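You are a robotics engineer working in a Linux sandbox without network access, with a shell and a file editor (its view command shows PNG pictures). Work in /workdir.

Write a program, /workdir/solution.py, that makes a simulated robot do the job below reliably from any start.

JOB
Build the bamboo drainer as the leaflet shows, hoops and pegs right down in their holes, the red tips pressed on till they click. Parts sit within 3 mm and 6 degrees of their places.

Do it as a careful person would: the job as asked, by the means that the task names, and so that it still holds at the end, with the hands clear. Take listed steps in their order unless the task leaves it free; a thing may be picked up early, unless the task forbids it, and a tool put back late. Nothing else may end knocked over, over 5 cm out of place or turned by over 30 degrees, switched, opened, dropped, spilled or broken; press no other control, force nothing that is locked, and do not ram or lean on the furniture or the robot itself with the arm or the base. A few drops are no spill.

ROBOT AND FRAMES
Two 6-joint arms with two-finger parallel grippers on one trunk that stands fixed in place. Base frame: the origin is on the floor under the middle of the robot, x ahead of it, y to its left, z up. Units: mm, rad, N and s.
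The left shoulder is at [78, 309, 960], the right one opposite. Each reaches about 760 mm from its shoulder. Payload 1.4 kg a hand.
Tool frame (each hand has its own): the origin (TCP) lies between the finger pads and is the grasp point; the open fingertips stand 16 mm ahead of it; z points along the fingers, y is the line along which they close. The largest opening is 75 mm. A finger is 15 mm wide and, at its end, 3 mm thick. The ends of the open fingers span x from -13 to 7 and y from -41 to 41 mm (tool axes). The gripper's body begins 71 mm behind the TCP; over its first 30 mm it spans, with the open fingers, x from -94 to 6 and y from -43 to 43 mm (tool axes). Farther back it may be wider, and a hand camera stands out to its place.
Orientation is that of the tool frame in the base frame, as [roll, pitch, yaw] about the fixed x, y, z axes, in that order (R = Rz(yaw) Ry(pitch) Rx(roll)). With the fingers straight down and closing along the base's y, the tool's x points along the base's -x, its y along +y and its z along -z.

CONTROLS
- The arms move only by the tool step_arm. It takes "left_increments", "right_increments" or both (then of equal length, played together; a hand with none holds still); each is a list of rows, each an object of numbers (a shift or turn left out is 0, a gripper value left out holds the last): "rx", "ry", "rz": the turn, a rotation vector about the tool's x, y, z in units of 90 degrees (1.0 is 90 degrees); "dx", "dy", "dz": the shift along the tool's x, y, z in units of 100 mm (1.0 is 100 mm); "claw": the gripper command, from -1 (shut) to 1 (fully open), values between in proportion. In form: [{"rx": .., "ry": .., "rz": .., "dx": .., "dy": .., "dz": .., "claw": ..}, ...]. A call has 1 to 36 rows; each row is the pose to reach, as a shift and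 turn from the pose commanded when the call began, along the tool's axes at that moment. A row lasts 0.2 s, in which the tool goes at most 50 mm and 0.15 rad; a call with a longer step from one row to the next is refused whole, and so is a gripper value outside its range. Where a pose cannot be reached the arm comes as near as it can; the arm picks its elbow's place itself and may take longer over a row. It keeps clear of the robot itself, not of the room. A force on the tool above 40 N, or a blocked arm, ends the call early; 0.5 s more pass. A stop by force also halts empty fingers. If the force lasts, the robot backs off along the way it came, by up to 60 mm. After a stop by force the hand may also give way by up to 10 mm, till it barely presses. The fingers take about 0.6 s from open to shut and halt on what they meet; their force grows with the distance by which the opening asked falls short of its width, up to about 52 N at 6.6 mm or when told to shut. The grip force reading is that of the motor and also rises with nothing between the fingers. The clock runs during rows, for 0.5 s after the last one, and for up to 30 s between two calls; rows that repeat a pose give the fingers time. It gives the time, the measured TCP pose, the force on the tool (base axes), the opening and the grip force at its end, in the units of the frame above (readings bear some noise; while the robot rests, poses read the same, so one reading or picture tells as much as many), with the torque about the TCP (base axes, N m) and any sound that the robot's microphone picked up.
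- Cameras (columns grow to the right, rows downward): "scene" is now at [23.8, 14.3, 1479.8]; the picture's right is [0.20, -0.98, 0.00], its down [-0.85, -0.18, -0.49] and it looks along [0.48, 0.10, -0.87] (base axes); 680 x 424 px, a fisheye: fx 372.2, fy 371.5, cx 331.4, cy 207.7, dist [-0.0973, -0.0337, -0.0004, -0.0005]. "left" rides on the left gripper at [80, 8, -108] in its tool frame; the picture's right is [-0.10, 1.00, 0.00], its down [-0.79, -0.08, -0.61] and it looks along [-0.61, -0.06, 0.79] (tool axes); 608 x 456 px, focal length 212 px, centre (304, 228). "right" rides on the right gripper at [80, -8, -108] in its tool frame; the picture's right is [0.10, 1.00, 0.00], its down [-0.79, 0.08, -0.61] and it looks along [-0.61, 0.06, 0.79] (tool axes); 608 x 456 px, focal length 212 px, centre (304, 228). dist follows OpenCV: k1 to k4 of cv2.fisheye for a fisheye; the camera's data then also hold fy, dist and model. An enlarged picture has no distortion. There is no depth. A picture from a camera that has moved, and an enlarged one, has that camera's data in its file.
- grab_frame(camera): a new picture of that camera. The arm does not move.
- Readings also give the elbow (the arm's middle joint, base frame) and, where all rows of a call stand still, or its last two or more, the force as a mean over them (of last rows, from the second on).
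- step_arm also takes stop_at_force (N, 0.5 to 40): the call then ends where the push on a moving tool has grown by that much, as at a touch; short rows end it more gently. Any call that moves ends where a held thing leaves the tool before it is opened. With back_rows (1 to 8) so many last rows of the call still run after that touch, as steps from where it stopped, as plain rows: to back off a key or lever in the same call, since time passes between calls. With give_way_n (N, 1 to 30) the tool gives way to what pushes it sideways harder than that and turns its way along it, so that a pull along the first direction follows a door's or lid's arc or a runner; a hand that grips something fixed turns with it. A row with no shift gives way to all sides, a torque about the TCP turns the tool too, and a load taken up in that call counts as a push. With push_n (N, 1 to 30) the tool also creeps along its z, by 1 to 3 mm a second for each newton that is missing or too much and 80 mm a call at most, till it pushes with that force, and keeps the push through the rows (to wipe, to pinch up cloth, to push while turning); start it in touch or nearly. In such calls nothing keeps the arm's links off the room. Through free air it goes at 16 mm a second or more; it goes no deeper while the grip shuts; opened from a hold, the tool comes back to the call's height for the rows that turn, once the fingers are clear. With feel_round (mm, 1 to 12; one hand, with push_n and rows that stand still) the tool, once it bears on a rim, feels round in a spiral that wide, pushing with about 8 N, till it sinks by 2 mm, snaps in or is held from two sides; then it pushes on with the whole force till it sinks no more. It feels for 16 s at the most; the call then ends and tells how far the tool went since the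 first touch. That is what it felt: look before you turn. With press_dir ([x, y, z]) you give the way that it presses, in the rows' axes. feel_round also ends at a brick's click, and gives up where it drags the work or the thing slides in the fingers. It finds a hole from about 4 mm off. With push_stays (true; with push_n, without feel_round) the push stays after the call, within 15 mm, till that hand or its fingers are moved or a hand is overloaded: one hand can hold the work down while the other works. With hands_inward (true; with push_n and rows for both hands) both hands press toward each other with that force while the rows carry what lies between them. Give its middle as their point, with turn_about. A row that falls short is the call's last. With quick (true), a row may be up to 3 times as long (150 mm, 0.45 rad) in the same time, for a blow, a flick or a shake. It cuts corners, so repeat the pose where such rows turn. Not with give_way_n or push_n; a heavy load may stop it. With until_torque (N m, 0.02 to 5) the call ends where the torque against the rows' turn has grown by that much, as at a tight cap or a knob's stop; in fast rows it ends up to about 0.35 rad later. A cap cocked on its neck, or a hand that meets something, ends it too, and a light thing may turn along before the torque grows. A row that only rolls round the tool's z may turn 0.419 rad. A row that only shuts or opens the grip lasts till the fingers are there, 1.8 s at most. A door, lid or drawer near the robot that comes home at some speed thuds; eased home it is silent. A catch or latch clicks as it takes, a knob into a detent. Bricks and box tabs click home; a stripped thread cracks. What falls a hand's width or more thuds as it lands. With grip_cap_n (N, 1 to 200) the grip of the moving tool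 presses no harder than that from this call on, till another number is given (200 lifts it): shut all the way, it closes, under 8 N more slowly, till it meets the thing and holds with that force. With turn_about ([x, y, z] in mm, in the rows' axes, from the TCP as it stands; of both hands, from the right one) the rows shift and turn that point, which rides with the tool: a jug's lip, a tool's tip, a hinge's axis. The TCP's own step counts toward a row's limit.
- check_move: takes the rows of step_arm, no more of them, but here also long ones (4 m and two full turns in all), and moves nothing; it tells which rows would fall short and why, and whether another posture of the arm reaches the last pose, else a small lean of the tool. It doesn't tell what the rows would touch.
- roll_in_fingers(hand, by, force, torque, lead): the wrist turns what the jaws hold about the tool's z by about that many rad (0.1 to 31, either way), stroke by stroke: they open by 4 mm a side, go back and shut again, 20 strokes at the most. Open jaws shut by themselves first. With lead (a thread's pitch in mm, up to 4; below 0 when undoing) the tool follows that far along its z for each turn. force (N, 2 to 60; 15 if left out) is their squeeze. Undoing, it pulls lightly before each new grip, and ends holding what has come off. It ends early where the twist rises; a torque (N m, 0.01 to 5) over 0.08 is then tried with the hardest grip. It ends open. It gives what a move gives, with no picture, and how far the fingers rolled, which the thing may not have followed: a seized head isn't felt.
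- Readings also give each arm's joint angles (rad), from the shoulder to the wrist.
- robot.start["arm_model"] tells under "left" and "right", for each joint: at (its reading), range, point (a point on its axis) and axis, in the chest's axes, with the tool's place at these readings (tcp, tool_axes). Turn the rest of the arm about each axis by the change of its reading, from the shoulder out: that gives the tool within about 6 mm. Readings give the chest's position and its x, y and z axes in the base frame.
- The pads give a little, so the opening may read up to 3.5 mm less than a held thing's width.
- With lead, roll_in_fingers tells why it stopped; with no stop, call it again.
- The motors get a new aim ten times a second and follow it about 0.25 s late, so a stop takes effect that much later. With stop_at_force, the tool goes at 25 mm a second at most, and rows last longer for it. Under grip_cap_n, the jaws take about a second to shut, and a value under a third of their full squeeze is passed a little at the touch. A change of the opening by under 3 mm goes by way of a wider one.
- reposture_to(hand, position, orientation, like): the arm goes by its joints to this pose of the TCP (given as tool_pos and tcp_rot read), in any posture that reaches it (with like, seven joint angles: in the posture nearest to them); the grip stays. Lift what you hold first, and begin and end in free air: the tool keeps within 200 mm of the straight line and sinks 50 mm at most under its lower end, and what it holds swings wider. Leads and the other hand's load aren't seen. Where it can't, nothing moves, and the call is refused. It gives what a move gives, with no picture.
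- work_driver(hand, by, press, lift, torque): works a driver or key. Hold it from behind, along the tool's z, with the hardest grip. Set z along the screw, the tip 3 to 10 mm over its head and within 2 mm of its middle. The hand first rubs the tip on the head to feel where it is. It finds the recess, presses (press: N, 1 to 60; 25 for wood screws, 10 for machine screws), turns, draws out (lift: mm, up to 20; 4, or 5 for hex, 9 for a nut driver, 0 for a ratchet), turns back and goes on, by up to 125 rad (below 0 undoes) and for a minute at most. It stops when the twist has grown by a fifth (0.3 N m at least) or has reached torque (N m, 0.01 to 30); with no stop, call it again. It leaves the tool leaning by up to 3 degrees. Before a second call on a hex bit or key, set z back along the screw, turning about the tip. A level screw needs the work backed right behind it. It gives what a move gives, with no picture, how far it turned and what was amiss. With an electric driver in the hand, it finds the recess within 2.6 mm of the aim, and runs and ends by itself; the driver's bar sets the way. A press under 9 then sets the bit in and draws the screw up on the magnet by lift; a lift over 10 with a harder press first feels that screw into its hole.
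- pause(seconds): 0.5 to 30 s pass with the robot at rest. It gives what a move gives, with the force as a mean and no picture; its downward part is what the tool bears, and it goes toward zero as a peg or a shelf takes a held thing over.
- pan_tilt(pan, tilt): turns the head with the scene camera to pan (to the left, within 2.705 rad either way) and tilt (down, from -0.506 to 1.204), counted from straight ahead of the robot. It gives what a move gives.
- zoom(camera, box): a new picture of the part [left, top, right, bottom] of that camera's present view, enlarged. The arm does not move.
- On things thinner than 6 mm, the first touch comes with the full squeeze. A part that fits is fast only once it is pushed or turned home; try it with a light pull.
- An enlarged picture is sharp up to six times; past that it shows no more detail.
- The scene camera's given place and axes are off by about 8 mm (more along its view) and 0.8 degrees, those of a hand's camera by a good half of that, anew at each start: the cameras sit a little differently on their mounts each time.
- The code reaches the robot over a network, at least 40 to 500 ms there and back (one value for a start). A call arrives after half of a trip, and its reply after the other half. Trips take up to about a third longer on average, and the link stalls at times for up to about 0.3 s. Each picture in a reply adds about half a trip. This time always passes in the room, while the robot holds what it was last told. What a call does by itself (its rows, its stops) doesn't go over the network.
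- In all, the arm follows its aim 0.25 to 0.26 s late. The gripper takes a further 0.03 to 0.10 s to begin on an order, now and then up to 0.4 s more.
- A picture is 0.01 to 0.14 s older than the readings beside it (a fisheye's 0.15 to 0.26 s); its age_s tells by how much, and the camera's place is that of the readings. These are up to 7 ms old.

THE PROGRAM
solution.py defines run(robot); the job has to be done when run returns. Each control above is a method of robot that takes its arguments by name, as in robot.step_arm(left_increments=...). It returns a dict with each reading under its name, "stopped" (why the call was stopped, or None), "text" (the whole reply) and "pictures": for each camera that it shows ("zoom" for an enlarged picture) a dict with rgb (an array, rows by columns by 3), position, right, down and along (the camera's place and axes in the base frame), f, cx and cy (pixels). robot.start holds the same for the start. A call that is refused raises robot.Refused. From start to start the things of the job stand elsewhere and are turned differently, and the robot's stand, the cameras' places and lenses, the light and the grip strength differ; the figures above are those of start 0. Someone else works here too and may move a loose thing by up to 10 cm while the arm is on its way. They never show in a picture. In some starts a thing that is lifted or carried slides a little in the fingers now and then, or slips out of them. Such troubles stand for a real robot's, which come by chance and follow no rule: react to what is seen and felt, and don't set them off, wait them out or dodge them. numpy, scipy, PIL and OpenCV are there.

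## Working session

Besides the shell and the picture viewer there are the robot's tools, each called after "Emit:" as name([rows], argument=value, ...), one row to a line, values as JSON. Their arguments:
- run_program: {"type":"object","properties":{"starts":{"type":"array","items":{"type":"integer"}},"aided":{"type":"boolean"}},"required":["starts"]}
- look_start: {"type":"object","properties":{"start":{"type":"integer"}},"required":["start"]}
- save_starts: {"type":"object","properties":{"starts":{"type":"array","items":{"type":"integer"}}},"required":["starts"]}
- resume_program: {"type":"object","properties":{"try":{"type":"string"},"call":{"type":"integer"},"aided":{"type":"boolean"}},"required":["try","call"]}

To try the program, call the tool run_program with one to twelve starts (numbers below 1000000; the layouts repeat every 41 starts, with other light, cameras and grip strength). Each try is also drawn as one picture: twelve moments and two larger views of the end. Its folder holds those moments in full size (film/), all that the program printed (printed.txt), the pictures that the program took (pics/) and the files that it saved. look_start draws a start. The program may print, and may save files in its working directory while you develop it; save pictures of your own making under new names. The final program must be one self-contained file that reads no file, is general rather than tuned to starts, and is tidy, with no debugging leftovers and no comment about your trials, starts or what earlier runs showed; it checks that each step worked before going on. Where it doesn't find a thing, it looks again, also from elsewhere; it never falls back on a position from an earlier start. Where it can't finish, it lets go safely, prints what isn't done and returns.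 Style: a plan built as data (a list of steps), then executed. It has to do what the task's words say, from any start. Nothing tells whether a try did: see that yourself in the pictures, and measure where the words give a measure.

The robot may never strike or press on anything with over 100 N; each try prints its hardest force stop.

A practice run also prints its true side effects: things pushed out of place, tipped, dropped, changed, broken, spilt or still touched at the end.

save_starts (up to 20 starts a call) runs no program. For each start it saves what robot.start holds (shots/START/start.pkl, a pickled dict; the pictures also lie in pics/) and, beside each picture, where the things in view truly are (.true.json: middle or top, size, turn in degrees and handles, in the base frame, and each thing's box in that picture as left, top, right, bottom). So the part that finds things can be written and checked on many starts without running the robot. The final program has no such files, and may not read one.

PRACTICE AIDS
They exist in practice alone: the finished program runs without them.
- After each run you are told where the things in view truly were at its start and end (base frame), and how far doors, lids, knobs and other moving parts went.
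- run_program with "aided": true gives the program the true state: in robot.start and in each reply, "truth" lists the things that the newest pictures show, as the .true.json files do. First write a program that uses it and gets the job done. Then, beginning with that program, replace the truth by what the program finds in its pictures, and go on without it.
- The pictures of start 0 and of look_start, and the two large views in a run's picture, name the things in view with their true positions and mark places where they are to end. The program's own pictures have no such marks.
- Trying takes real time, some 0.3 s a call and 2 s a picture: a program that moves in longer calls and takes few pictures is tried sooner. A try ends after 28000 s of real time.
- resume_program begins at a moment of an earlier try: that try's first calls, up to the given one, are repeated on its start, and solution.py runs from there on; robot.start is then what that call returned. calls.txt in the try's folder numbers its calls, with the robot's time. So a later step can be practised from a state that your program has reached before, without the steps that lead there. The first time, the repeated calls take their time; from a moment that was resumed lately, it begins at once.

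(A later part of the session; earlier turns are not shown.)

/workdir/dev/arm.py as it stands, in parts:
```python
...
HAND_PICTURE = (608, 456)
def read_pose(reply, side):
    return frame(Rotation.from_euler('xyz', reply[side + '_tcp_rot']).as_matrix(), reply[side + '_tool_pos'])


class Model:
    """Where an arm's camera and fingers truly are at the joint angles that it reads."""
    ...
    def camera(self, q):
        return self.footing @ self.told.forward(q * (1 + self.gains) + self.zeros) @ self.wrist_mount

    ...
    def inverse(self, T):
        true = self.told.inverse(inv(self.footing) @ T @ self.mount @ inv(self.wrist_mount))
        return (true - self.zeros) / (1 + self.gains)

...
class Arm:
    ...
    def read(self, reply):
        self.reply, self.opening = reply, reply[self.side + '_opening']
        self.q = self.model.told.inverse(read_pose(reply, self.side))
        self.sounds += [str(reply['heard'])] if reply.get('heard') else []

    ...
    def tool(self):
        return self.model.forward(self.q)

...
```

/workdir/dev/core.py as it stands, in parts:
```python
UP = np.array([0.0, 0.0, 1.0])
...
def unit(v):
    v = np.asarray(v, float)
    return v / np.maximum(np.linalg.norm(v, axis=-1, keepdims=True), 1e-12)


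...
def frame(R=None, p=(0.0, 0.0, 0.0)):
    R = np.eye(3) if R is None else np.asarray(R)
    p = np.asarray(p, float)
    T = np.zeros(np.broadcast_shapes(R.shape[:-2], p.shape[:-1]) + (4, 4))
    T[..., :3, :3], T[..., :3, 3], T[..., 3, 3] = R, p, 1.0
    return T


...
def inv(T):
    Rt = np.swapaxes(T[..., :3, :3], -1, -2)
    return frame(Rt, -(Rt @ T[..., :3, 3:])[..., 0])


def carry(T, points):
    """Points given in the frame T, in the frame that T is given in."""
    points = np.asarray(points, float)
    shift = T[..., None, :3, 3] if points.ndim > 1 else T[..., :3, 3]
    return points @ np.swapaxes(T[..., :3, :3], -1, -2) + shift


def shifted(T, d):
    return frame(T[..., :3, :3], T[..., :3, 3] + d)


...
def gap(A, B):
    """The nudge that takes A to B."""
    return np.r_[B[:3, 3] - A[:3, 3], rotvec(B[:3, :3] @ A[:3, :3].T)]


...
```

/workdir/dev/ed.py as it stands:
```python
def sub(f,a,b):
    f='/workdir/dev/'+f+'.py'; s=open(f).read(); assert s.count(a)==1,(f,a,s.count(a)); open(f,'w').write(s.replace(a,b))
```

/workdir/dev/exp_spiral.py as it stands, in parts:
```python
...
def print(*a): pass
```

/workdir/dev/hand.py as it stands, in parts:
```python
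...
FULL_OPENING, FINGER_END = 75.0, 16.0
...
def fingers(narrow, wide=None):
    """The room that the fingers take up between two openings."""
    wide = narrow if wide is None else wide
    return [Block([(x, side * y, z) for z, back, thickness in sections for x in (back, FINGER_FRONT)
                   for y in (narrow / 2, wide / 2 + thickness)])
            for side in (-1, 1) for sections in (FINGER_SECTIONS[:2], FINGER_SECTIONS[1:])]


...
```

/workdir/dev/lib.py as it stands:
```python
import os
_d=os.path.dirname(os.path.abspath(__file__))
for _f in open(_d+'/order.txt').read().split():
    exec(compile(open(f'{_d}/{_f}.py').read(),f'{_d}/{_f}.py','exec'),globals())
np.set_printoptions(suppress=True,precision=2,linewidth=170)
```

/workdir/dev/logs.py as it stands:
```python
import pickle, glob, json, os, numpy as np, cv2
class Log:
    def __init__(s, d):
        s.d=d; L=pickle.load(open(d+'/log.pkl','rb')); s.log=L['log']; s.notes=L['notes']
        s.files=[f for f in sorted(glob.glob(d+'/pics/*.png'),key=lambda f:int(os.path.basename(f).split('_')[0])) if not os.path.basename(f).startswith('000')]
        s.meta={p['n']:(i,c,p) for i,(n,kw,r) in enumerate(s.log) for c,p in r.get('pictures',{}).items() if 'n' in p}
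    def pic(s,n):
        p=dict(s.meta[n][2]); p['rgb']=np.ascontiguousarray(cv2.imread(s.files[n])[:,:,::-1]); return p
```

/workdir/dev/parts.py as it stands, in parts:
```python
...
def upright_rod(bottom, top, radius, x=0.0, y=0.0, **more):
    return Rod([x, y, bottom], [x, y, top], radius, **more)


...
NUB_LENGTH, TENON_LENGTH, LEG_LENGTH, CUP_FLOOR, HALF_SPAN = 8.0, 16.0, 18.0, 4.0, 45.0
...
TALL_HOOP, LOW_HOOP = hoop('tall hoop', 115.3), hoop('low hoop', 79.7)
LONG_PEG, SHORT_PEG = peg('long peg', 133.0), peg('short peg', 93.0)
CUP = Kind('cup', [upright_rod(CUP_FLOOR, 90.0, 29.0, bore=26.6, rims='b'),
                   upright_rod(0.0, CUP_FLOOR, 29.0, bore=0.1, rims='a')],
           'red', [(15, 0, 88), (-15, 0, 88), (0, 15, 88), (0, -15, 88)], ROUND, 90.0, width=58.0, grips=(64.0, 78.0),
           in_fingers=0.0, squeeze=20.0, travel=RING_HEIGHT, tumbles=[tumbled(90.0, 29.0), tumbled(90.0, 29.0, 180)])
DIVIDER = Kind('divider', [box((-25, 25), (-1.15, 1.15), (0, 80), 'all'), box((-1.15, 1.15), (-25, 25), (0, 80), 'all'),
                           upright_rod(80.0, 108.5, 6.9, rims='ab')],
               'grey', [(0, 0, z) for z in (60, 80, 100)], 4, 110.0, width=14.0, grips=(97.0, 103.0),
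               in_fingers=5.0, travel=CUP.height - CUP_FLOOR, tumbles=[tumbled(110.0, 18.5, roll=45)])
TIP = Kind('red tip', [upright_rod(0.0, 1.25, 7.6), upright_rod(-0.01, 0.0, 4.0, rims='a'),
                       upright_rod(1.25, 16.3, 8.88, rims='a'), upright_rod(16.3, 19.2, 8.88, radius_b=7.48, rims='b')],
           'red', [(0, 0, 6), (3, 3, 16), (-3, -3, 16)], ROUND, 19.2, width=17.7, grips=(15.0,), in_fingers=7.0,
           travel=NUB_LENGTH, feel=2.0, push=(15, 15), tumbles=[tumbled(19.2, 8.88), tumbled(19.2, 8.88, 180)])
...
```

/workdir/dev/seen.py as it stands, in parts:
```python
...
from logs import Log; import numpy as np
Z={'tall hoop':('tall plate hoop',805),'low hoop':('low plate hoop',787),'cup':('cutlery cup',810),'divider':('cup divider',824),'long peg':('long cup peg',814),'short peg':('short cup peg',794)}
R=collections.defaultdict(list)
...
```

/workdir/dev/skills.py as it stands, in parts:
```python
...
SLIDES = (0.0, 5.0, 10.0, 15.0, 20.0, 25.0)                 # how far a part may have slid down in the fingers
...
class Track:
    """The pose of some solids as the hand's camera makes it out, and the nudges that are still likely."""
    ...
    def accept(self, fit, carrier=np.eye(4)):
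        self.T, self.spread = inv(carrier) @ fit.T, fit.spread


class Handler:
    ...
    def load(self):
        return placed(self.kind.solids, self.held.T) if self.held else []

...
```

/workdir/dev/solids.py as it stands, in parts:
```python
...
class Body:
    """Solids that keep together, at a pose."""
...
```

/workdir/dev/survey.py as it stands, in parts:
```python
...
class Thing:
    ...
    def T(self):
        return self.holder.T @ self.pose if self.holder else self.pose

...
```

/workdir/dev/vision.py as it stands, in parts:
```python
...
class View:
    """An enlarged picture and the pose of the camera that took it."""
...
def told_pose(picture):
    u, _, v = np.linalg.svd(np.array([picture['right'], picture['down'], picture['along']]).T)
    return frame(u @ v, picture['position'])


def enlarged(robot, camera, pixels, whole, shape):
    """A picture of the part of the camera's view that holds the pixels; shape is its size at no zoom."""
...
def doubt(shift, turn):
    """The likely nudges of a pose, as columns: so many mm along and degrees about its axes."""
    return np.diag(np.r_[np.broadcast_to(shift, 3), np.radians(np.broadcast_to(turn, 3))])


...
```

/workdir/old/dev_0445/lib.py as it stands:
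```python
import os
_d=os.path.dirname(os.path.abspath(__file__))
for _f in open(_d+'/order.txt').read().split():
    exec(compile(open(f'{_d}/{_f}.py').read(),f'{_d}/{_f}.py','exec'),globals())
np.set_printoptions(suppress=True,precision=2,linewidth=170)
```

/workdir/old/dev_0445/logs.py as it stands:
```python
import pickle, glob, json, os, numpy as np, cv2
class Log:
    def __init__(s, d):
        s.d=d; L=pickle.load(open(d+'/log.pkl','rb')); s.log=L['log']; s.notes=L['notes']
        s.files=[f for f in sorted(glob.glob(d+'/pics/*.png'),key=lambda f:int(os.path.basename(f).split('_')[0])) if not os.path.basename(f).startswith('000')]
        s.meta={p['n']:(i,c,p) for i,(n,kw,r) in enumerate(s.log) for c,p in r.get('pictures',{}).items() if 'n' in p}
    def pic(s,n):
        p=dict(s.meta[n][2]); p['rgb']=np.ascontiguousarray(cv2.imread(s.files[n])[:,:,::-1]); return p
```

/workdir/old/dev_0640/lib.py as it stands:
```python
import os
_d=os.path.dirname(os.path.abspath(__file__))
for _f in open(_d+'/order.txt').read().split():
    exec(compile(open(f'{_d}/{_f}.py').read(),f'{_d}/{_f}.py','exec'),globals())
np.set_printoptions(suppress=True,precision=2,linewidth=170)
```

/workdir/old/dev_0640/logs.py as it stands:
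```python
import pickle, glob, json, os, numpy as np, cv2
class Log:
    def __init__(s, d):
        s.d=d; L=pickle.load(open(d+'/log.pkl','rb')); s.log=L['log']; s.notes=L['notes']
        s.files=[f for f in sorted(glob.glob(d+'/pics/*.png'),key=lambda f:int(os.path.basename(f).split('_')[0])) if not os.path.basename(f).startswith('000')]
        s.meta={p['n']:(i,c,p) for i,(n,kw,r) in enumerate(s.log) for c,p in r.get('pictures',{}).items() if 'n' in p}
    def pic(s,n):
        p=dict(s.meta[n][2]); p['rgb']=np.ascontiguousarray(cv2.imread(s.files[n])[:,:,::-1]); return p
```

```bash
cd /workdir; cat > /tmp/s2.py <<'E'
import sys; sys.path.insert(0,'/workdir/dev')
from lib import *
from logs import Log
np.set_printoptions(precision=2,suppress=True,linewidth=170)
L=Log('/workdir/runs/'+sys.argv[1]); side=sys.argv[2]; st=L.log[0][2]; m=Model(st,side); ch=m.told
aim=read_pose(st,side); D=[]
for i,(n,kw,r) in enumerate(L.log):
    if n=='step_arm' and side+'_increments' in kw and 'refused' not in r:
        A=[aim@frame(Rotation.from_rotvec(np.array([w['rx'],w['ry'],w['rz']])*np.pi/2).as_matrix(),np.array([w['dx'],w['dy'],w['dz']])*100) for w in kw[side+'_increments']]
        aim=A[-1]
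        if r['stopped']: aim=read_pose(r,side)
        q=ch.inverse(read_pose(r,side))
        if i in (475,477,479):
            print(i,r['time'],np.degrees(r[side+'_joint angles']),np.degrees(q)); print(np.degrees(ch.inverse(np.array(A)))[-6:]); print(r['text'][:0])
    if n=='zoom' and kw['camera']==side and i>80:
        p=ch.inverse(told_pose(r['pictures']['zoom'])@inv(m.told_mount)); D.append(np.degrees(p-q))
        if i in (476,478,480): print(i,'pic q',np.degrees(p))
print(np.percentile(np.abs(D),[50,90,99,100],axis=0))
E
python3 /tmp/s2.py 027_start13 right; sed -n 470,482p runs/027_start13/calls.txt | cut -c1-100
```

```text
475 796.6 [  46.7    47.9     0.     36.73   84.8    87.32 -101.41] [  46.75   47.81  -53.21   -5.25    2.72 -101.44]
[[  42.47   44.77  -48.03   -5.5     2.64  -97.28]
 [  44.37   46.41  -50.63   -5.07    2.69  -99.08]
 [  45.83   47.67  -52.62   -4.74    2.72 -100.46]
 [  46.77   48.47  -53.89   -4.52    2.74 -101.35]
 [  47.1    48.76  -54.34   -4.45    2.75 -101.66]
 [  47.1    48.76  -54.34   -4.45    2.75 -101.66]]

476 pic q [  46.87   47.33  -52.37   -5.65    2.72 -101.3 ]
477 799.6 [  46.93   59.7     0.     38.27   80.1    86.97 -101.99] [  46.92   59.49  -51.3   -10.09    3.04 -101.98]
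[[  46.95   56.98  -55.44   -6.18    3.09 -102.01]
 [  46.92   59.57  -56.45   -6.28    3.2  -102.05]
 [  46.98   59.78  -52.89   -9.01    3.24 -102.04]
 [  46.92   61.04  -53.6    -9.48    3.29 -102.07]
 [  46.91   61.7   -54.03   -8.86    3.32 -102.08]
 [  46.91   61.7   -54.03   -8.86    3.32 -102.08]]

478 pic q [  47.03   59.11  -50.68  -10.32    3.09 -101.83]
479 801.4 [  46.98   61.82    0.     40.22   76.2    86.97 -101.7 ] [  46.99   61.67  -49.47  -13.96    3.   -101.63]
[[  46.63   62.67  -54.57   -9.92    3.49 -101.49]
 [  46.8    61.01  -50.42  -13.22    3.49 -101.47]
 [  46.9    60.98  -48.72  -14.89    3.49 -101.46]
 [  46.9    60.98  -48.72  -14.89    3.49 -101.46]]

480 pic q [  47.11   61.26  -48.76  -14.25    3.06 -101.54]
[[0.12 0.18 0.23 0.09 0.03 0.1 ]
 [0.15 0.52 0.98 0.46 0.08 0.17]
 [0.19 0.74 1.39 0.7  0.12 0.2 ]
 [0.27 0.81 1.87 0.77 0.15 0.21]]
470 784.8 s step_arm
471 786.4 s step_arm
472 789.0 s step_arm
473 792.0 s step_arm
474 792.1 s zoom
475 796.6 s step_arm
476 796.7 s zoom
477 799.6 s step_arm
478 799.7 s zoom
479 801.4 s step_arm
480 801.5 s zoom
481 803.0 s step_arm
482 804.2 s step_arm
```

```bash
cd /workdir; cat > /tmp/s3.py <<'E'
import sys,glob; sys.path.insert(0,'/workdir/dev')
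from lib import *
from logs import Log
np.set_printoptions(precision=2,suppress=True,linewidth=170)
for d in sorted(glob.glob('/workdir/runs/'+sys.argv[1]+'*')):
  L=Log(d); st=L.log[0][2]
  for side in ('left','right'):
    m=Model(st,side); D=[]
    for i,(n,kw,r) in enumerate(L.log):
        if n=='step_arm' and 'refused' not in r: T=read_pose(r,side)
        if n=='zoom' and kw['camera']==side:
            g=gap(np.eye(4),inv(T)@told_pose(r['pictures']['zoom'])@inv(m.told_mount)); g[3:]*=57.3; D.append(g)
    D=np.array(D); print(d[-7:],side,'median',np.median(D,0),'sd',D.std(0))
E
python3 /tmp/s3.py 027
```

```text
_start1 left median [-0.21 -0.14 -0.22 -0.03  0.08 -0.02] sd [0.2  0.22 0.19 0.05 0.05 0.04]
_start1 right median [ 0.16 -0.57  0.24  0.07 -0.   -0.03] sd [0.27 0.57 0.23 0.06 0.05 0.04]
start11 left median [ 0.15 -0.16 -0.24  0.07 -0.03  0.01] sd [0.21 0.25 0.19 0.07 0.05 0.04]
start11 right median [-0.3   0.38 -0.4  -0.03 -0.07 -0.  ] sd [0.39 0.55 0.23 0.07 0.07 0.04]
start13 left median [-0.04  0.3  -0.16 -0.09 -0.06  0.02] sd [0.24 0.2  0.17 0.04 0.04 0.03]
start13 right median [-0.63  0.84 -0.14  0.01 -0.03 -0.01] sd [0.47 0.34 0.23 0.05 0.04 0.04]
start14 left median [-0.3  -0.18 -0.02 -0.03 -0.02 -0.06] sd [0.28 0.25 0.19 0.05 0.05 0.04]
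start14 right median [-0.14 -0.35  0.67  0.02  0.01  0.04] sd [0.2  0.32 0.19 0.05 0.04 0.03]
start15 left median [ 0.11  0.04 -0.16  0.03  0.04  0.03] sd [0.18 0.23 0.18 0.04 0.05 0.04]
start15 right median [ 0.12 -0.25  0.01 -0.07 -0.03  0.04] sd [0.43 0.24 0.18 0.05 0.05 0.04]
start17 left median [ 0.03 -0.03  0.12  0.01  0.05  0.07] sd [0.21 0.22 0.18 0.05 0.05 0.04]
start17 right median [-0.3   0.48  0.07  0.03  0.05  0.01] sd [0.54 0.43 0.2  0.05 0.04 0.04]
start18 left median [-0.12 -0.25 -0.01 -0.03 -0.03 -0.07] sd [0.18 0.18 0.19 0.06 0.05 0.04]
start18 right median [-0.37  0.48  0.14 -0.05 -0.09  0.  ] sd [0.47 0.66 0.21 0.09 0.06 0.04]
start19 left median [-0.21  0.06 -0.16 -0.   -0.07 -0.05] sd [0.19 0.2  0.22 0.04 0.04 0.04]
start19 right median [-0.19  0.68 -0.39  0.04 -0.04  0.1 ] sd [0.31 0.64 0.21 0.06 0.06 0.04]
_start2 left median [ 0.28 -0.08 -0.07 -0.01  0.07  0.  ] sd [0.25 0.22 0.21 0.06 0.08 0.07]
_start2 right median [ 0.29  0.54  0.12  0.11  0.04 -0.01] sd [0.54 0.5  0.26 0.1  0.07 0.03]
_start6 left median [-0.07 -0.03  0.1  -0.04  0.03  0.05] sd [0.19 0.22 0.2  0.05 0.04 0.03]
_start6 right median [-0.39  0.6   0.08  0.01  0.06 -0.03] sd [0.48 0.37 0.26 0.04 0.04 0.04]
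```

```bash
cd /workdir; cat > /tmp/s3.py <<'E'
import sys,glob; sys.path.insert(0,'/workdir/dev')
from lib import *
from logs import Log
np.set_printoptions(precision=1,suppress=True,linewidth=170)
for d in ['/workdir/runs/027_start18']:
  L=Log(d); st=L.log[0][2]
  for side in ('right',):
    m=Model(st,side); D=[]
    for i,(n,kw,r) in enumerate(L.log):
        if n=='step_arm' and 'refused' not in r: T=read_pose(r,side); op=r[side+'_opening']
        if n=='zoom' and kw['camera']==side:
            P=told_pose(r['pictures']['zoom'])@inv(m.told_mount); g=gap(T,P); g[3:]*=57.3; D.append((i,op,g[:3],(inv(T)@P)[:3,3],np.degrees(m.told.inverse(T))))
    for x in D[::3]: print(*x)
E
python3 /tmp/s3.py 027; sed -n '/class Chain/,$p' dev/core.py
```

```text
53 75.0 [-0.2  0.5 -0.2] [-0.1  0.5  0.3] [ 21.1   4.1  -1.3 -15.9   9.  -11.2]
58 75.0 [-0.5 -0.3 -0.6] [-0.3 -0.8  0.2] [-17.2  19.6 -18.4  -9.7  36.7  56. ]
65 75.0 [-0.7  0.8 -0.5] [-1.   0.6 -0.2] [ 53.7   9.1   4.4 -34.  -34.4 -55.2]
72 75.0 [-0.2  0.5  0.1] [-0.3  0.4 -0.2] [ 59.7   2.   18.1 -33.  -36.1   7. ]
400 32.4 [-0.  0.  0.] [-0.  0. -0.] [-10.4  26.6  -2.7 -52.5  -0.9   7.3]
411 12.5 [-0.2  0.7  0. ] [-0.3  0.6  0.2] [ 23.9  43.5 -52.8 -23.6  13.  -20.9]
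419 12.5 [-0.7  0.6  0. ] [ 0.   0.9 -0. ] [ 24.1  49.5 -32.8 -43.7  12.9 -21. ]
440 32.6 [-0.9  0.5 -0.3] [-0.4  1.   0.2] [-10.9  49.  -40.7 -13.   -4.4 -93.7]
451 12.6 [-1.6  0.5 -0.3] [-1.4  1.  -0. ] [ 35.4  35.1 -39.9  -6.5  -4.2 -91.8]
459 12.6 [-1.1  0.2 -0.1] [-0.8  0.7 -0.1] [ 34.8  42.9 -21.4 -26.6  -3.1 -92.3]
486 31.6 [-0.5  0.4  0. ] [-0.3  0.6 -0.1] [ -4.4  30.4  -9.6 -23.4  -4.1 -76.9]
496 12.4 [-0.7  0.7 -0.3] [-0.5  0.9  0.2] [ -4.9  29.2 -20.7 -12.3  -4.  -77.8]
503 12.4 [-0.6 -0.6 -0.4] [-0.7 -0.6  0.3] [  8.6  61.3 -47.5 -14.7   6.7 101.1]
527 31.5 [-0.7 -1.  -0.4] [-1.  -0.7  0.2] [  8.2  60.3 -41.4 -23.6   6.5 100.7]
537 31.5 [-0.8  0.6 -0.6] [-0.1  1.   0.5] [-16.1  40.2  -7.5 -36.7   0.6 -79.8]
549 12.5 [-0.6 -0.6 -0.3] [-0.5 -0.7  0.3] [ 10.   40.6 -17.1 -27.7   1.1  92.7]
573 12.5 [-0.5 -0.7 -0.3] [-0.6 -0.6  0.3] [ 10.   45.   -9.5 -40.    0.9  92.7]
586 35.6 [-0.5  0.7 -0.1] [0.1 0.8 0. ] [-33.2  18.   19.2 -53.3  22.6 -57.4]
596 16.5 [-0.2  0.5 -0. ] [-0.   0.5  0.1] [ 24.9  47.5 -46.6 -30.2   4.2  -1.9]
609 16.5 [-0.1  0.5 -0.5] [0.1 0.5 0.5] [ 25.2  46.9 -36.3 -39.1   3.8  -1.3]
636 35.5 [ 0.   0.4 -0.2] [-0.   0.4  0.2] [-39.7  21.   29.3 -65.3  17.7 -54.5]
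647 16.6 [-0.   0.2 -0.4] [0.1 0.2 0.4] [ 14.3  52.5 -46.1 -27.8   7.2 -12. ]
672 16.6 [-0.4  0.5 -0. ] [ 0.1  0.6 -0. ] [ 14.1  48.8 -31.8 -39.2   6.5 -12.4]
713 35.3 [-0.9 -0.6 -0.1] [-0.7 -0.8 -0.1] [-31.3  14.7  21.7 -38.    5.4  62.9]
725 16.5 [-1.6  0.3 -0.3] [-1.5  0.9  0.1] [  34.3   38.9  -32.   -13.2   -2.2 -103.1]
735 16.5 [-1.1  0.4 -0.1] [-1.1  0.4  0. ] [  34.5   39.2  -22.7  -22.5   -3.  -102.3]
760 35.9 [-1.  -0.7 -0.3] [-0.8 -0.9  0.2] [-23.6  27.7  19.4 -51.    1.4  70.4]
772 16.9 [-0.4 -0.7 -0.1] [-0.6 -0.5  0.1] [  9.7  40.6 -23.9 -20.    1.6  92.4]
class Chain:
    """One arm's kinematics.  Angles: swing, shoulder, elbow, wrist pitch, wrist yaw, roll,
    all zero with the upper arm upright and the fingers straight down."""

    def __init__(self, model, chest):
        keep = [0, 1, 3, 4, 5, 6]
        side = np.sign(model['axis'][0][2])
        self.root = np.array([*model['point'][0][:2], 0.0]) + chest
        sign = np.array([side, 1, 1, 1, -side, side])
        zero = np.array([0, 0, 1, 1, 1, 0]) * np.pi / 2
        ends = (np.array(model['range'])[keep] - zero[:, None]) * sign[:, None]
        self.low, self.high = ends.min(1), ends.max(1)
        self.low[2] = LEAST_BEND - np.arctan2(*FOREARM)

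    def links(self, q):
        """The frames after each joint, and the tool's."""
        q = np.asarray(q, float)
        offsets = (self.root, (SHOULDER_OUT, 0, 0), (0, 0, UPPER_ARM), (FOREARM[0], 0, FOREARM[1]),
                   (0, 0, -WRIST_LINK), (0, 0, 0))
        signs = (1, 1, 1, 1, 1, -1)
        frames, T = [], np.eye(4)
        for i, axis in enumerate('zyyyxz'):
            T = T @ frame(rot_about(axis, signs[i] * q[..., i]), offsets[i])
            frames.append(T)
        return frames + [T @ frame(FINGERS_DOWN, FINGERS_DOWN @ WRIST_TO_TCP)]

    def forward(self, q):
        return self.links(q)[-1]

    def inverse(self, T):
        """Joint angles for tool poses; the elbow is NaN where the arm is too short."""
        R = T[..., :3, :3]
        wrist = T[..., :3, 3] - R @ WRIST_TO_TCP - self.root
        swing = np.arctan2(wrist[..., 1], wrist[..., 0])
        M = rot_about('z', -swing) @ R @ FINGERS_DOWN
        pitch = np.arctan2(M[..., 0, 2], M[..., 2, 2])
        yaw = -np.arcsin(np.clip(M[..., 1, 2], -1, 1))
        roll = -np.arctan2(M[..., 1, 0], M[..., 1, 1])
        out = np.hypot(wrist[..., 0], wrist[..., 1]) + WRIST_LINK * np.sin(pitch) - SHOULDER_OUT
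        rise = wrist[..., 2] + WRIST_LINK * np.cos(pitch)
        fore = np.hypot(*FOREARM)
        cosine = (out ** 2 + rise ** 2 - UPPER_ARM ** 2 - fore ** 2) / (2 * UPPER_ARM * fore)
        bend = np.where(np.abs(cosine) < 1, np.arccos(np.clip(cosine, -1, 1)), np.nan)
        shoulder = np.arctan2(out, rise) - np.arctan2(fore * np.sin(bend), UPPER_ARM + fore * np.cos(bend))
        elbow = bend - np.arctan2(*FOREARM)
        return np.stack([swing, shoulder, elbow, pitch - shoulder - elbow, yaw, roll], -1)

    def margin(self, q):
        """How far the angles are from the joints' ends (rad); negative when out of reach."""
        spare = np.minimum(q - self.low, self.high - q).min(-1)
        stretch = 4 * (np.cos(LEAST_BEND / 2) - np.cos((q[..., 2] + np.arctan2(*FOREARM)) / 2))
        return np.nan_to_num(np.minimum(spare, stretch), nan=-1.0)


def aimed(p, heading, lean, roll=0.0):
    """A tool pose whose fingers lean from straight down toward heading, rolled about that line."""
    return frame(rot_about('z', heading) @ rot_about('x', roll) @ rot_about('y', np.pi - lean), p)
```

```bash
cd /workdir; cat > /tmp/s3.py <<'E'
import sys,glob; sys.path.insert(0,'/workdir/dev')
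from lib import *
from logs import Log
np.set_printoptions(precision=2,suppress=True,linewidth=170)
A={'left':[],'right':[]}
for d in sorted(glob.glob('/workdir/runs/'+sys.argv[1]+'*')):
  L=Log(d); st=L.log[0][2]
  for side in ('left','right'):
    m=Model(st,side); X=[];Y=[];W=[]
    for i,(n,kw,r) in enumerate(L.log):
        if n=='step_arm' and 'refused' not in r: T=read_pose(r,side)
        if n=='zoom' and kw['camera']==side:
            P=told_pose(r['pictures']['zoom'])@inv(m.told_mount); g=gap(T,P); X.append(np.c_[np.eye(3),T[:3,:3]]); Y.append(g[:3]); W.append(g[3:]*57.3)
    X=np.array(X);Y=np.array(Y); c=np.linalg.lstsq(X.reshape(-1,6),Y.ravel(),rcond=None)[0]; res=np.linalg.norm(Y-X@c,axis=1); A[side]+=list(res)
    print(d[-7:],side,c,'res %.2f max %.2f'%(res.mean(),res.max()),'rot max %.2f'%np.linalg.norm(W-np.median(W,0),axis=1).max())
E
python3 /tmp/s3.py 027
```

```text
_start1 left [-0.08 -0.26  0.45 -0.07  0.13  0.2 ] res 0.28 max 0.55 rot max 0.28
_start1 right [ 0.96  0.2   0.25  0.99 -0.26  0.05] res 0.30 max 0.87 rot max 0.16
start11 left [ 0.06  0.28  0.09  0.04 -0.32 -0.1 ] res 0.28 max 0.72 rot max 0.18
start11 right [-0.8  -0.24  0.22 -0.6   0.19  0.1 ] res 0.28 max 0.65 rot max 0.24
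start13 left [0.03 0.25 0.29 0.03 0.2  0.13] res 0.26 max 0.66 rot max 0.22
start13 right [-0.8  -0.18  0.16 -0.79  0.15  0.06] res 0.26 max 3.07 rot max 0.47
start14 left [-0.2  -0.24  0.15 -0.41  0.14  0.06] res 0.32 max 1.33 rot max 0.21
start14 right [ 0.61  0.2  -0.09  0.32 -0.22  0.24] res 0.29 max 0.96 rot max 0.13
start15 left [ 0.1  -0.23  0.08  0.25  0.23 -0.22] res 0.28 max 1.16 rot max 0.12
start15 right [ 0.15  0.49  0.14  0.22 -0.56  0.08] res 0.25 max 0.65 rot max 0.21
start17 left [-0.06  0.35  0.4   0.14 -0.33  0.53] res 0.28 max 1.22 rot max 0.17
start17 right [-0.11 -0.68  0.13 -0.37  0.75  0.23] res 0.25 max 1.34 rot max 0.23
start18 left [ 0.07  0.14  0.34  0.03 -0.43  0.27] res 0.26 max 0.53 rot max 0.14
start18 right [-0.84 -0.03  0.03 -0.67  0.15  0.36] res 0.29 max 1.47 rot max 0.24
start19 left [ 0.11  0.29  0.23 -0.02 -0.16  0.09] res 0.28 max 0.95 rot max 0.22
start19 right [-0.95 -0.05  0.15 -0.7   0.28  0.08] res 0.31 max 1.22 rot max 0.25
_start2 left [-0.05  0.33  0.3   0.11 -0.26  0.24] res 0.27 max 0.69 rot max 0.28
_start2 right [ 0.01 -0.8   0.11 -0.07  1.    0.28] res 0.31 max 1.19 rot max 0.47
_start6 left [ 0.22  0.09  0.18  0.13 -0.16  0.19] res 0.28 max 1.09 rot max 0.22
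_start6 right [-0.75 -0.09  0.17 -0.65  0.14  0.42] res 0.28 max 1.29 rot max 0.19
```

```bash
cd /workdir/dev; cat ed.py; python3 - <<'E'
from ed import sub
sub('hand', "FINGER_SECTIONS = ((FINGER_END, -6.5, 3.0), (-10.0, -30.0, 6.0), (-71.0, -100.0, 24.0))  # z, back edge, thickness",
 "# Along a finger: z, its back edge and its thickness.\nFINGER_SECTIONS = ((FINGER_END, -6.5, 3.0), (-10.0, -30.0, 6.5), (-54.0, -81.0, 25.0), (-71.0, -100.0, 25.0))")
sub('arm', """        picture = enlarged(self.robot, self.side, pixels, HAND_PICTURE, HAND_PICTURE)
        self.q = self.model.told.inverse(told_pose(picture) @ inv(self.model.told_mount))
        return View(picture, self.model.camera(self.q))""",
"""        return View(enlarged(self.robot, self.side, pixels, HAND_PICTURE, HAND_PICTURE), self.model.camera(self.q))""")
E
cat > held.py <<'E'
# replay of the held part's tracking up to the first look at hover; errors against the truth
import sys,re,glob,collections,pickle; sys.path.insert(0,'/workdir/dev')
from lib import *
import lib
from logs import Log
def cases(runs):
    out=[]
    for a in runs:
      for d in sorted(glob.glob('/workdir/runs/'+a+'*')):
        L=Log(d); cur=None; lines=open(d+'/trace.txt').read().split('\n')
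        fits=collections.defaultdict(list); ctx=collections.defaultdict(list)
        for x in L.notes:
            if x[1]=='fit': fits[x[2]].append(x)
            if x[1]=='ctx': ctx[x[2]].append(x)
        for l in lines:
            if 'TAKE' in l: cur=dict(run=d[-11:],kind=l.split('TAKE')[1].split('[')[0].strip(),pics=[],state=0,call=l.split()[0],lean=int(l.split('lean')[1].split()[0]))
            elif cur is None: continue
            elif 'opening' in l and cur['state']==0: cur['state']=1
            elif 'Trouble' in l: cur=None
            elif 'fit pic' in l and cur['state']>=1:
                n=int(l.split()[3])
                if n not in [p['n'] for p in cur['pics']]:
                    f=fits[n][0]; c=ctx[n][0]
                    cur['pics'].append(dict(n=n,pic=L.pic(n),cam=f[7],T0=f[6],tool=c[4],op=c[5],likely=c[6],pivot=c[7],close=len(fits[n])==1))
                    last=f
            elif ' enter' in l: cur['state']=2
            elif 'ERR' in l and cur['state']==2:
                cur['err']=np.array([float(x) for x in re.findall(r'-?\d+\.\d',l.split('ERR')[1])]); cur['tilt']=int(l.split('true')[1].split()[0]); cur['old']=last[5]
                out.append(cur); cur=None
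    return out
if __name__=='__main__':
    C=cases(sys.argv[1:]); pickle.dump(C,open('/tmp/held.pkl','wb')); print(len(C))
E
python3 held.py 026 027; cat lib.py
```

```text
def sub(f,a,b):
    f='/workdir/dev/'+f+'.py'; s=open(f).read(); assert s.count(a)==1,(f,a,s.count(a)); open(f,'w').write(s.replace(a,b))
162
import os
_d=os.path.dirname(os.path.abspath(__file__))
for _f in open(_d+'/order.txt').read().split():
    exec(compile(open(f'{_d}/{_f}.py').read(),f'{_d}/{_f}.py','exec'),globals())
np.set_printoptions(suppress=True,precision=2,linewidth=170)
```

```bash
cd /workdir/dev; cat > held2.py <<'E'
import sys,pickle,collections; sys.path.insert(0,'/workdir/dev')
from lib import *
import lib
from multiprocessing import Pool
C=pickle.load(open('/tmp/held.pkl','rb'))
KINDS={k.name:k for k in (TALL_HOOP,LOW_HOOP,CUP,DIVIDER,LONG_PEG,SHORT_PEG,TIP)}
def pegs(height,ten=16,ch=0.0,r=6.85,end=0.0,nub=8.0):
    sh=height-nub
    return [upright_rod(end, 2.5+end, 3.6, radius_b=4.9, rims='a'), upright_rod(2.5+end, ten, 4.9, rims='a'),
              upright_rod(ten+ch, sh-ch, r, rims='ab'), upright_rod(ten,sh,4.0), upright_rod(sh, height - 2, 3.9), upright_rod(height - 2, height, 3.9, radius_b=3.05, rims='b')]
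def replay(c,mode,solids=None,swell=0.3):
    k=KINDS[c['kind']]; p=c['pics'][0]
    t=Track(solids or k.solids,inv(p['tool'])@p['T0'],p['likely'],p['pivot'],swell); used=0
    for p in c['pics']:
        v=View(p['pic'],p['cam']); tool=p['tool']; op=p['op']
        others=[Body(fingers(op-np.clip(op-8,-0.8,4),op+1),tool)]
        drift=doubt((0.2,0.1,0.2),(0.1,0.2,0.1)); loose=doubt((3,0.5,3),(1.5,6,2))
        fit=t.fit(v,others,drift,tool)
        if mode[0]=='old' and p['close']:
            slid=[t.fit(v,others,loose,shifted(tool,-s*UP)) for s in SLIDES[:2]]; m=[o.support-0.003*s for o,s in zip(slid,SLIDES)]
            if max(m)>fit.support+mode[1] or fit.support<0.5: fit=slid[np.argmax(m)]; used+=1
        t.accept(fit,tool)
    T=tool@t.T; mid=lambda T:carry(T,k.height/2*UP); e=mid(T)-mid(c['old'])+c['err']
    s=unit((T[:3,3]-p['cam'][:3,3])[:2])
    return e[:2]@s,e[0]*s[1]-e[1]*s[0],e[2],np.degrees(np.arccos(min(1,T[2,2]))),c['tilt'],fit.support,used,(T[:3,3]-c['old'][:3,3])[:2]@s, (T[:3,3]-mid(T))[:2]@s
def report(name,R):
    R=np.array(R); print('%-28s n %d along %.2f sd %.2f max %.1f| across sd %.2f | z %.2f sd %.2f | tilt true-mine rms %.2f | sup %.3f used %d'%(name,len(R),R[:,0].mean(),R[:,0].std(),np.abs(R[:,0]).max(),R[:,1].std(),R[:,2].mean(),R[:,2].std(),np.sqrt(((R[:,3]-R[:,4])**2).mean()),R[:,5].mean(),R[:,6].sum()),flush=True)
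def job(a):
    name,kinds,mode,kw,swell=a
    R=[replay(c,mode,pegs(KINDS[c['kind']].height+kw.get('dh',0),**{k:v for k,v in kw.items() if k!='dh'}) if kw else None,swell) for c in C if c['kind'] in kinds]
    report(name,R)
if __name__=='__main__':
    J=[]
    for kinds in (['short peg'],['long peg'],['tall hoop','low hoop'],['cup'],['divider'],['red tip']):
        for mode in (('plain',),('old',0.06),('old',0.15)): J.append((kinds[0]+str(mode),kinds,mode,{},0.3))
    with Pool(2) as P: P.map(job,J,1)
E
OMP_NUM_THREADS=1 OPENBLAS_NUM_THREADS=1 python3 held2.py | sort
```

```text
cup('old', 0.06)             n 12 along 2.30 sd 1.02 max 4.5| across sd 1.05 | z -0.33 sd 0.70 | tilt true-mine rms 0.47 | sup 0.897 used 0
cup('old', 0.15)             n 12 along 2.30 sd 1.02 max 4.5| across sd 1.05 | z -0.33 sd 0.70 | tilt true-mine rms 0.47 | sup 0.897 used 0
cup('plain',)                n 12 along 2.30 sd 1.02 max 4.5| across sd 1.05 | z -0.33 sd 0.70 | tilt true-mine rms 0.47 | sup 0.897 used 0
divider('old', 0.06)         n 12 along 0.67 sd 0.77 max 2.1| across sd 0.97 | z -0.01 sd 0.38 | tilt true-mine rms 0.34 | sup 0.828 used 0
divider('old', 0.15)         n 12 along 0.67 sd 0.77 max 2.1| across sd 0.97 | z -0.01 sd 0.38 | tilt true-mine rms 0.34 | sup 0.828 used 0
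divider('plain',)            n 12 along 0.67 sd 0.77 max 2.1| across sd 0.97 | z -0.01 sd 0.38 | tilt true-mine rms 0.34 | sup 0.828 used 0
long peg('old', 0.06)        n 24 along 0.72 sd 0.61 max 1.8| across sd 0.74 | z -0.43 sd 0.63 | tilt true-mine rms 0.49 | sup 0.885 used 0
long peg('old', 0.15)        n 24 along 0.72 sd 0.61 max 1.8| across sd 0.74 | z -0.43 sd 0.63 | tilt true-mine rms 0.49 | sup 0.885 used 0
long peg('plain',)           n 24 along 0.72 sd 0.61 max 1.8| across sd 0.74 | z -0.43 sd 0.63 | tilt true-mine rms 0.49 | sup 0.885 used 0
red tip('old', 0.06)         n 44 along 0.73 sd 0.83 max 3.4| across sd 0.68 | z -0.91 sd 0.60 | tilt true-mine rms 0.53 | sup 0.949 used 0
red tip('old', 0.15)         n 44 along 0.73 sd 0.83 max 3.4| across sd 0.68 | z -0.91 sd 0.60 | tilt true-mine rms 0.53 | sup 0.949 used 0
red tip('plain',)            n 44 along 0.73 sd 0.83 max 3.4| across sd 0.68 | z -0.91 sd 0.60 | tilt true-mine rms 0.53 | sup 0.949 used 0
short peg('old', 0.06)       n 22 along 0.63 sd 0.86 max 2.6| across sd 0.60 | z -0.79 sd 1.16 | tilt true-mine rms 0.82 | sup 0.843 used 0
short peg('old', 0.15)       n 22 along 0.63 sd 0.86 max 2.6| across sd 0.60 | z -0.79 sd 1.16 | tilt true-mine rms 0.82 | sup 0.843 used 0
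short peg('plain',)          n 22 along 0.63 sd 0.86 max 2.6| across sd 0.60 | z -0.79 sd 1.16 | tilt true-mine rms 0.82 | sup 0.843 used 0
tall hoop('old', 0.06)       n 48 along 0.11 sd 1.04 max 3.0| across sd 0.50 | z -0.73 sd 0.63 | tilt true-mine rms 0.49 | sup 0.898 used 3
tall hoop('old', 0.15)       n 48 along 0.12 sd 1.04 max 3.0| across sd 0.49 | z -0.73 sd 0.62 | tilt true-mine rms 0.47 | sup 0.898 used 2
tall hoop('plain',)          n 48 along 0.12 sd 1.06 max 3.0| across sd 0.84 | z -0.79 sd 0.73 | tilt true-mine rms 0.92 | sup 0.876 used 0
```

```bash
cd /workdir/dev; cat > /tmp/h3.py <<'E'
import sys; sys.path.insert(0,'/workdir/dev')
from held2 import *
def cupjob(a):
    r,b,h=a
    S=[upright_rod(CUP_FLOOR, h, r, bore=b, rims='b'), upright_rod(0.0, CUP_FLOOR, r, bore=0.1, rims='a')]
    report('cup %s'%(a,),[replay(c,('plain',),S) for c in C if c['kind']=='cup'])
if __name__=='__main__':
    J=[]; K=['short peg','long peg']
    for kw in ({'ten':16},{'ch':0.5},{'ch':1.0},{'ten':16.7},{'end':0.6},{'end':0.6,'ch':0.6},{'dh':-0.6},{'dh':-0.6,'ch':0.5,'end':0.5},{'r':7.0},{'r':6.7},{'dh':0.6},{'nub':7.3},{'nub':8.7}): J.append((str(kw),K,('plain',),kw,0.3))
    J+=[('swell%s'%s,K,('plain',),{},s) for s in (0.08,0.15)]
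    with Pool(2) as P: P.map(job,J,1); P.map(cupjob,[(29,26.6,90),(28.7,26.6,90),(28.7,26.3,90),(28.4,26.0,90),(29,26.6,89.3),(28.7,26.3,89.3),(29,26.2,90)],1)
E
OMP_NUM_THREADS=1 OPENBLAS_NUM_THREADS=1 python3 /tmp/h3.py
```

```text
{'ch': 0.5}                  n 46 along 1.32 sd 0.84 max 2.7| across sd 0.70 | z -1.01 sd 1.15 | tilt true-mine rms 0.81 | sup 0.882 used 0
{'ten': 16}                  n 46 along 0.68 sd 0.74 max 2.6| across sd 0.70 | z -0.60 sd 0.94 | tilt true-mine rms 0.67 | sup 0.865 used 0
{'ten': 16.7}                n 46 along 0.44 sd 0.65 max 1.9| across sd 0.70 | z -0.45 sd 0.85 | tilt true-mine rms 0.56 | sup 0.886 used 0
{'ch': 1.0}                  n 46 along 0.37 sd 0.64 max 1.6| across sd 0.70 | z -0.34 sd 0.73 | tilt true-mine rms 0.54 | sup 0.882 used 0
{'end': 0.6}                 n 46 along 0.18 sd 0.75 max 1.7| across sd 0.70 | z -0.48 sd 0.84 | tilt true-mine rms 0.60 | sup 0.851 used 0
{'end': 0.6, 'ch': 0.6}      n 46 along 1.00 sd 1.13 max 2.9| across sd 0.69 | z -0.85 sd 1.22 | tilt true-mine rms 0.90 | sup 0.867 used 0
{'dh': -0.6}                 n 46 along 0.47 sd 0.71 max 2.0| across sd 0.70 | z -0.05 sd 0.99 | tilt true-mine rms 0.73 | sup 0.868 used 0
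{'dh': -0.6, 'ch': 0.5, 'end': 0.5} n 46 along 1.02 sd 0.94 max 2.5| across sd 0.70 | z -0.55 sd 1.32 | tilt true-mine rms 0.98 | sup 0.875 used 0
{'r': 7.0}                   n 46 along 0.67 sd 0.81 max 2.6| across sd 0.70 | z -0.61 sd 0.93 | tilt true-mine rms 0.67 | sup 0.849 used 0
{'r': 6.7}                   n 46 along 0.40 sd 0.69 max 2.2| across sd 0.70 | z -0.27 sd 0.63 | tilt true-mine rms 0.61 | sup 0.858 used 0
{'dh': 0.6}                  n 46 along 0.73 sd 0.78 max 2.5| across sd 0.70 | z -1.07 sd 0.86 | tilt true-mine rms 0.51 | sup 0.861 used 0
{'nub': 7.3}                 n 46 along 0.74 sd 1.19 max 3.2| across sd 0.70 | z -0.56 sd 0.96 | tilt true-mine rms 0.63 | sup 0.853 used 0
{'nub': 8.7}                 n 46 along 0.94 sd 1.22 max 2.9| across sd 0.69 | z -0.76 sd 1.31 | tilt true-mine rms 0.56 | sup 0.860 used 0
swell0.08                    n 46 along 0.50 sd 0.83 max 2.6| across sd 0.70 | z -0.34 sd 0.70 | tilt true-mine rms 0.69 | sup 0.861 used 0
swell0.15                    n 46 along 0.57 sd 0.80 max 2.5| across sd 0.70 | z -0.44 sd 0.91 | tilt true-mine rms 0.69 | sup 0.863 used 0
cup (29, 26.6, 90)           n 12 along 2.30 sd 1.02 max 4.5| across sd 1.05 | z -0.33 sd 0.70 | tilt true-mine rms 0.47 | sup 0.897 used 0
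cup (28.7, 26.6, 90)         n 12 along 2.08 sd 1.14 max 4.4| across sd 1.05 | z -0.18 sd 0.55 | tilt true-mine rms 0.50 | sup 0.879 used 0
cup (28.7, 26.3, 90)         n 12 along 2.08 sd 1.07 max 4.3| across sd 1.05 | z -0.16 sd 0.55 | tilt true-mine rms 0.48 | sup 0.891 used 0
cup (28.4, 26.0, 90)         n 12 along 1.85 sd 1.12 max 4.0| across sd 1.05 | z 0.01 sd 0.46 | tilt true-mine rms 0.49 | sup 0.882 used 0
cup (29, 26.6, 89.3)         n 12 along 1.62 sd 0.91 max 3.7| across sd 1.05 | z 0.48 sd 0.60 | tilt true-mine rms 0.46 | sup 0.900 used 0
cup (28.7, 26.3, 89.3)       n 12 along 1.39 sd 0.93 max 3.5| across sd 1.05 | z 0.65 sd 0.44 | tilt true-mine rms 0.47 | sup 0.896 used 0
cup (29, 26.2, 90)           n 12 along 2.22 sd 1.00 max 4.4| across sd 1.05 | z -0.20 sd 0.56 | tilt true-mine rms 0.47 | sup 0.834 used 0
```

```bash
cd /workdir/dev; cat > inseat.py <<'E'
# offset of the held part from its seat, as seen when it is in the seat
import sys,re,glob,collections; sys.path.insert(0,'/workdir/dev')
from logs import Log; import numpy as np
R=collections.defaultdict(list)
for a in sys.argv[1:]:
  for d in sorted(glob.glob('/workdir/runs/'+a+'*')):
    L=Log(d); fits=collections.defaultdict(list)
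    for x in L.notes:
        if x[1]=='fit': fits[x[2]].append(x)
    last=None
    for l in open(d+'/trace.txt'):
        if 'TAKE' in l: k=l.split('TAKE')[1].split('[')[0].strip(); bad=False
        elif ' FIT' in l: bad=bad or 'packing' in l
        elif 'SLID' in l: bad=True
        elif 'fit pic' in l: n=int(l.split()[3])
        elif ' look [' in l: last=(np.array([float(x) for x in re.findall(r'-?\d+\.\d',l)[:3]]),n)
        elif 'opening' in l: last=None
        elif 'SEEN' in l and last and not bad:
            f=fits[last[1]][0]; s=(f[5][:3,3]-f[7][:3,3])[:2]; s/=np.linalg.norm(s); o=last[0]
            R[k].append((o[:2]@s,o[0]*s[1]-o[1]*s[0],o[2])); last=None
for k,v in R.items(): print(k,len(v),'along, across, z: mean',np.mean(v,0).round(2),'sd',np.std(v,0).round(2))
E
python3 inseat.py 026 027; cat > /tmp/h4.py <<'E'
import sys; sys.path.insert(0,'/workdir/dev')
from held2 import *
def P(height,ten=16.7,top=0.0,end=0.0,dh=0.0,r=6.85,rt=4.9,rn=3.9,re=3.6,ce=2.5):
    h=height+dh; sh=height-8-top
    return [upright_rod(end, ce+end, re, radius_b=rt, rims='a'), upright_rod(ce+end, ten, rt, rims='a'),
              upright_rod(ten, sh, r, rims='ab'), upright_rod(sh, h - 2, rn), upright_rod(h - 2, h, rn, radius_b=3.05, rims='b')]
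def j(kw): report(str(kw),[replay(c,('plain',),P(KINDS[c['kind']].height,**kw),kw.get('sw',0.15)) for c in C if 'peg' in c['kind']])
if __name__=='__main__':
    with Pool(2) as Q: Q.map(j,[{},{'ten':17.1},{'ten':16.4},{'top':0.4},{'top':-0.3},{'dh':-0.3},{'dh':0.3},{'end':0.3},{'end':-0.3},{'r':6.75},{'r':6.95},{'rt':4.8},{'rt':5.0},{'re':3.2},{'re':4.0},{'ce':2.0},{'ce':3.0},{'rn':4.0},{'rn':3.8}],1)
E
OMP_NUM_THREADS=1 OPENBLAS_NUM_THREADS=1 python3 /tmp/h4.py
```

```text
{'ten': 17.1}                n 46 along 0.14 sd 0.65 max 1.6| across sd 0.70 | z -0.20 sd 0.78 | tilt true-mine rms 0.52 | sup 0.891 used 0
{}                           n 46 along 0.38 sd 0.69 max 1.9| across sd 0.70 | z -0.33 sd 0.80 | tilt true-mine rms 0.56 | sup 0.885 used 0
{'ten': 16.4}                n 46 along 0.53 sd 0.72 max 2.4| across sd 0.70 | z -0.42 sd 0.87 | tilt true-mine rms 0.64 | sup 0.878 used 0
{'top': 0.4}                 n 46 along 1.03 sd 0.74 max 2.4| across sd 0.70 | z -0.72 sd 0.94 | tilt true-mine rms 0.78 | sup 0.885 used 0
{'top': -0.3}                n 46 along -0.02 sd 0.76 max 1.6| across sd 0.70 | z -0.11 sd 0.60 | tilt true-mine rms 0.48 | sup 0.876 used 0
{'dh': -0.3}                 n 46 along -0.17 sd 0.74 max 1.9| across sd 0.70 | z 0.20 sd 0.60 | tilt true-mine rms 0.50 | sup 0.878 used 0
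{'dh': 0.3}                  n 46 along 1.03 sd 0.71 max 2.4| across sd 0.70 | z -0.91 sd 0.78 | tilt true-mine rms 0.74 | sup 0.884 used 0
{'end': 0.3}                 n 46 along 0.40 sd 0.70 max 2.0| across sd 0.70 | z -0.44 sd 0.78 | tilt true-mine rms 0.67 | sup 0.879 used 0
{'end': -0.3}                n 46 along 0.39 sd 0.66 max 1.7| across sd 0.70 | z -0.33 sd 0.75 | tilt true-mine rms 0.46 | sup 0.889 used 0
{'r': 6.75}                  n 46 along 0.10 sd 0.66 max 1.7| across sd 0.70 | z -0.11 sd 0.64 | tilt true-mine rms 0.48 | sup 0.881 used 0
{'rt': 4.8}                  n 46 along 0.51 sd 0.69 max 2.0| across sd 0.70 | z -0.47 sd 0.80 | tilt true-mine rms 0.64 | sup 0.878 used 0
{'r': 6.95}                  n 46 along 0.70 sd 0.68 max 2.1| across sd 0.70 | z -0.61 sd 0.86 | tilt true-mine rms 0.69 | sup 0.879 used 0
{'re': 3.2}                  n 46 along 0.39 sd 0.70 max 2.1| across sd 0.70 | z -0.35 sd 0.79 | tilt true-mine rms 0.68 | sup 0.886 used 0
{'rt': 5.0}                  n 46 along 0.32 sd 0.68 max 1.7| across sd 0.70 | z -0.24 sd 0.79 | tilt true-mine rms 0.52 | sup 0.884 used 0
{'re': 4.0}                  n 46 along 0.38 sd 0.65 max 1.6| across sd 0.70 | z -0.32 sd 0.72 | tilt true-mine rms 0.45 | sup 0.877 used 0
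{'ce': 2.0}                  n 46 along 0.41 sd 0.67 max 1.9| across sd 0.70 | z -0.30 sd 0.72 | tilt true-mine rms 0.53 | sup 0.895 used 0
{'ce': 3.0}                  n 46 along 0.43 sd 0.71 max 1.7| across sd 0.70 | z -0.44 sd 0.90 | tilt true-mine rms 0.63 | sup 0.869 used 0
{'rn': 4.0}                  n 46 along 0.36 sd 0.73 max 2.0| across sd 0.70 | z -0.27 sd 0.79 | tilt true-mine rms 0.60 | sup 0.886 used 0
{'rn': 3.8}                  n 46 along 0.43 sd 0.64 max 1.8| across sd 0.70 | z -0.43 sd 0.77 | tilt true-mine rms 0.54 | sup 0.880 used 0Traceback (most recent call last):
  File "/workdir/dev/inseat.py", line 15, in <module>
    elif 'fit pic' in l: n=int(l.split()[3])
                           ~~~^^^^^^^^^^^^^^
ValueError: invalid literal for int() with base 10: 'None'
```

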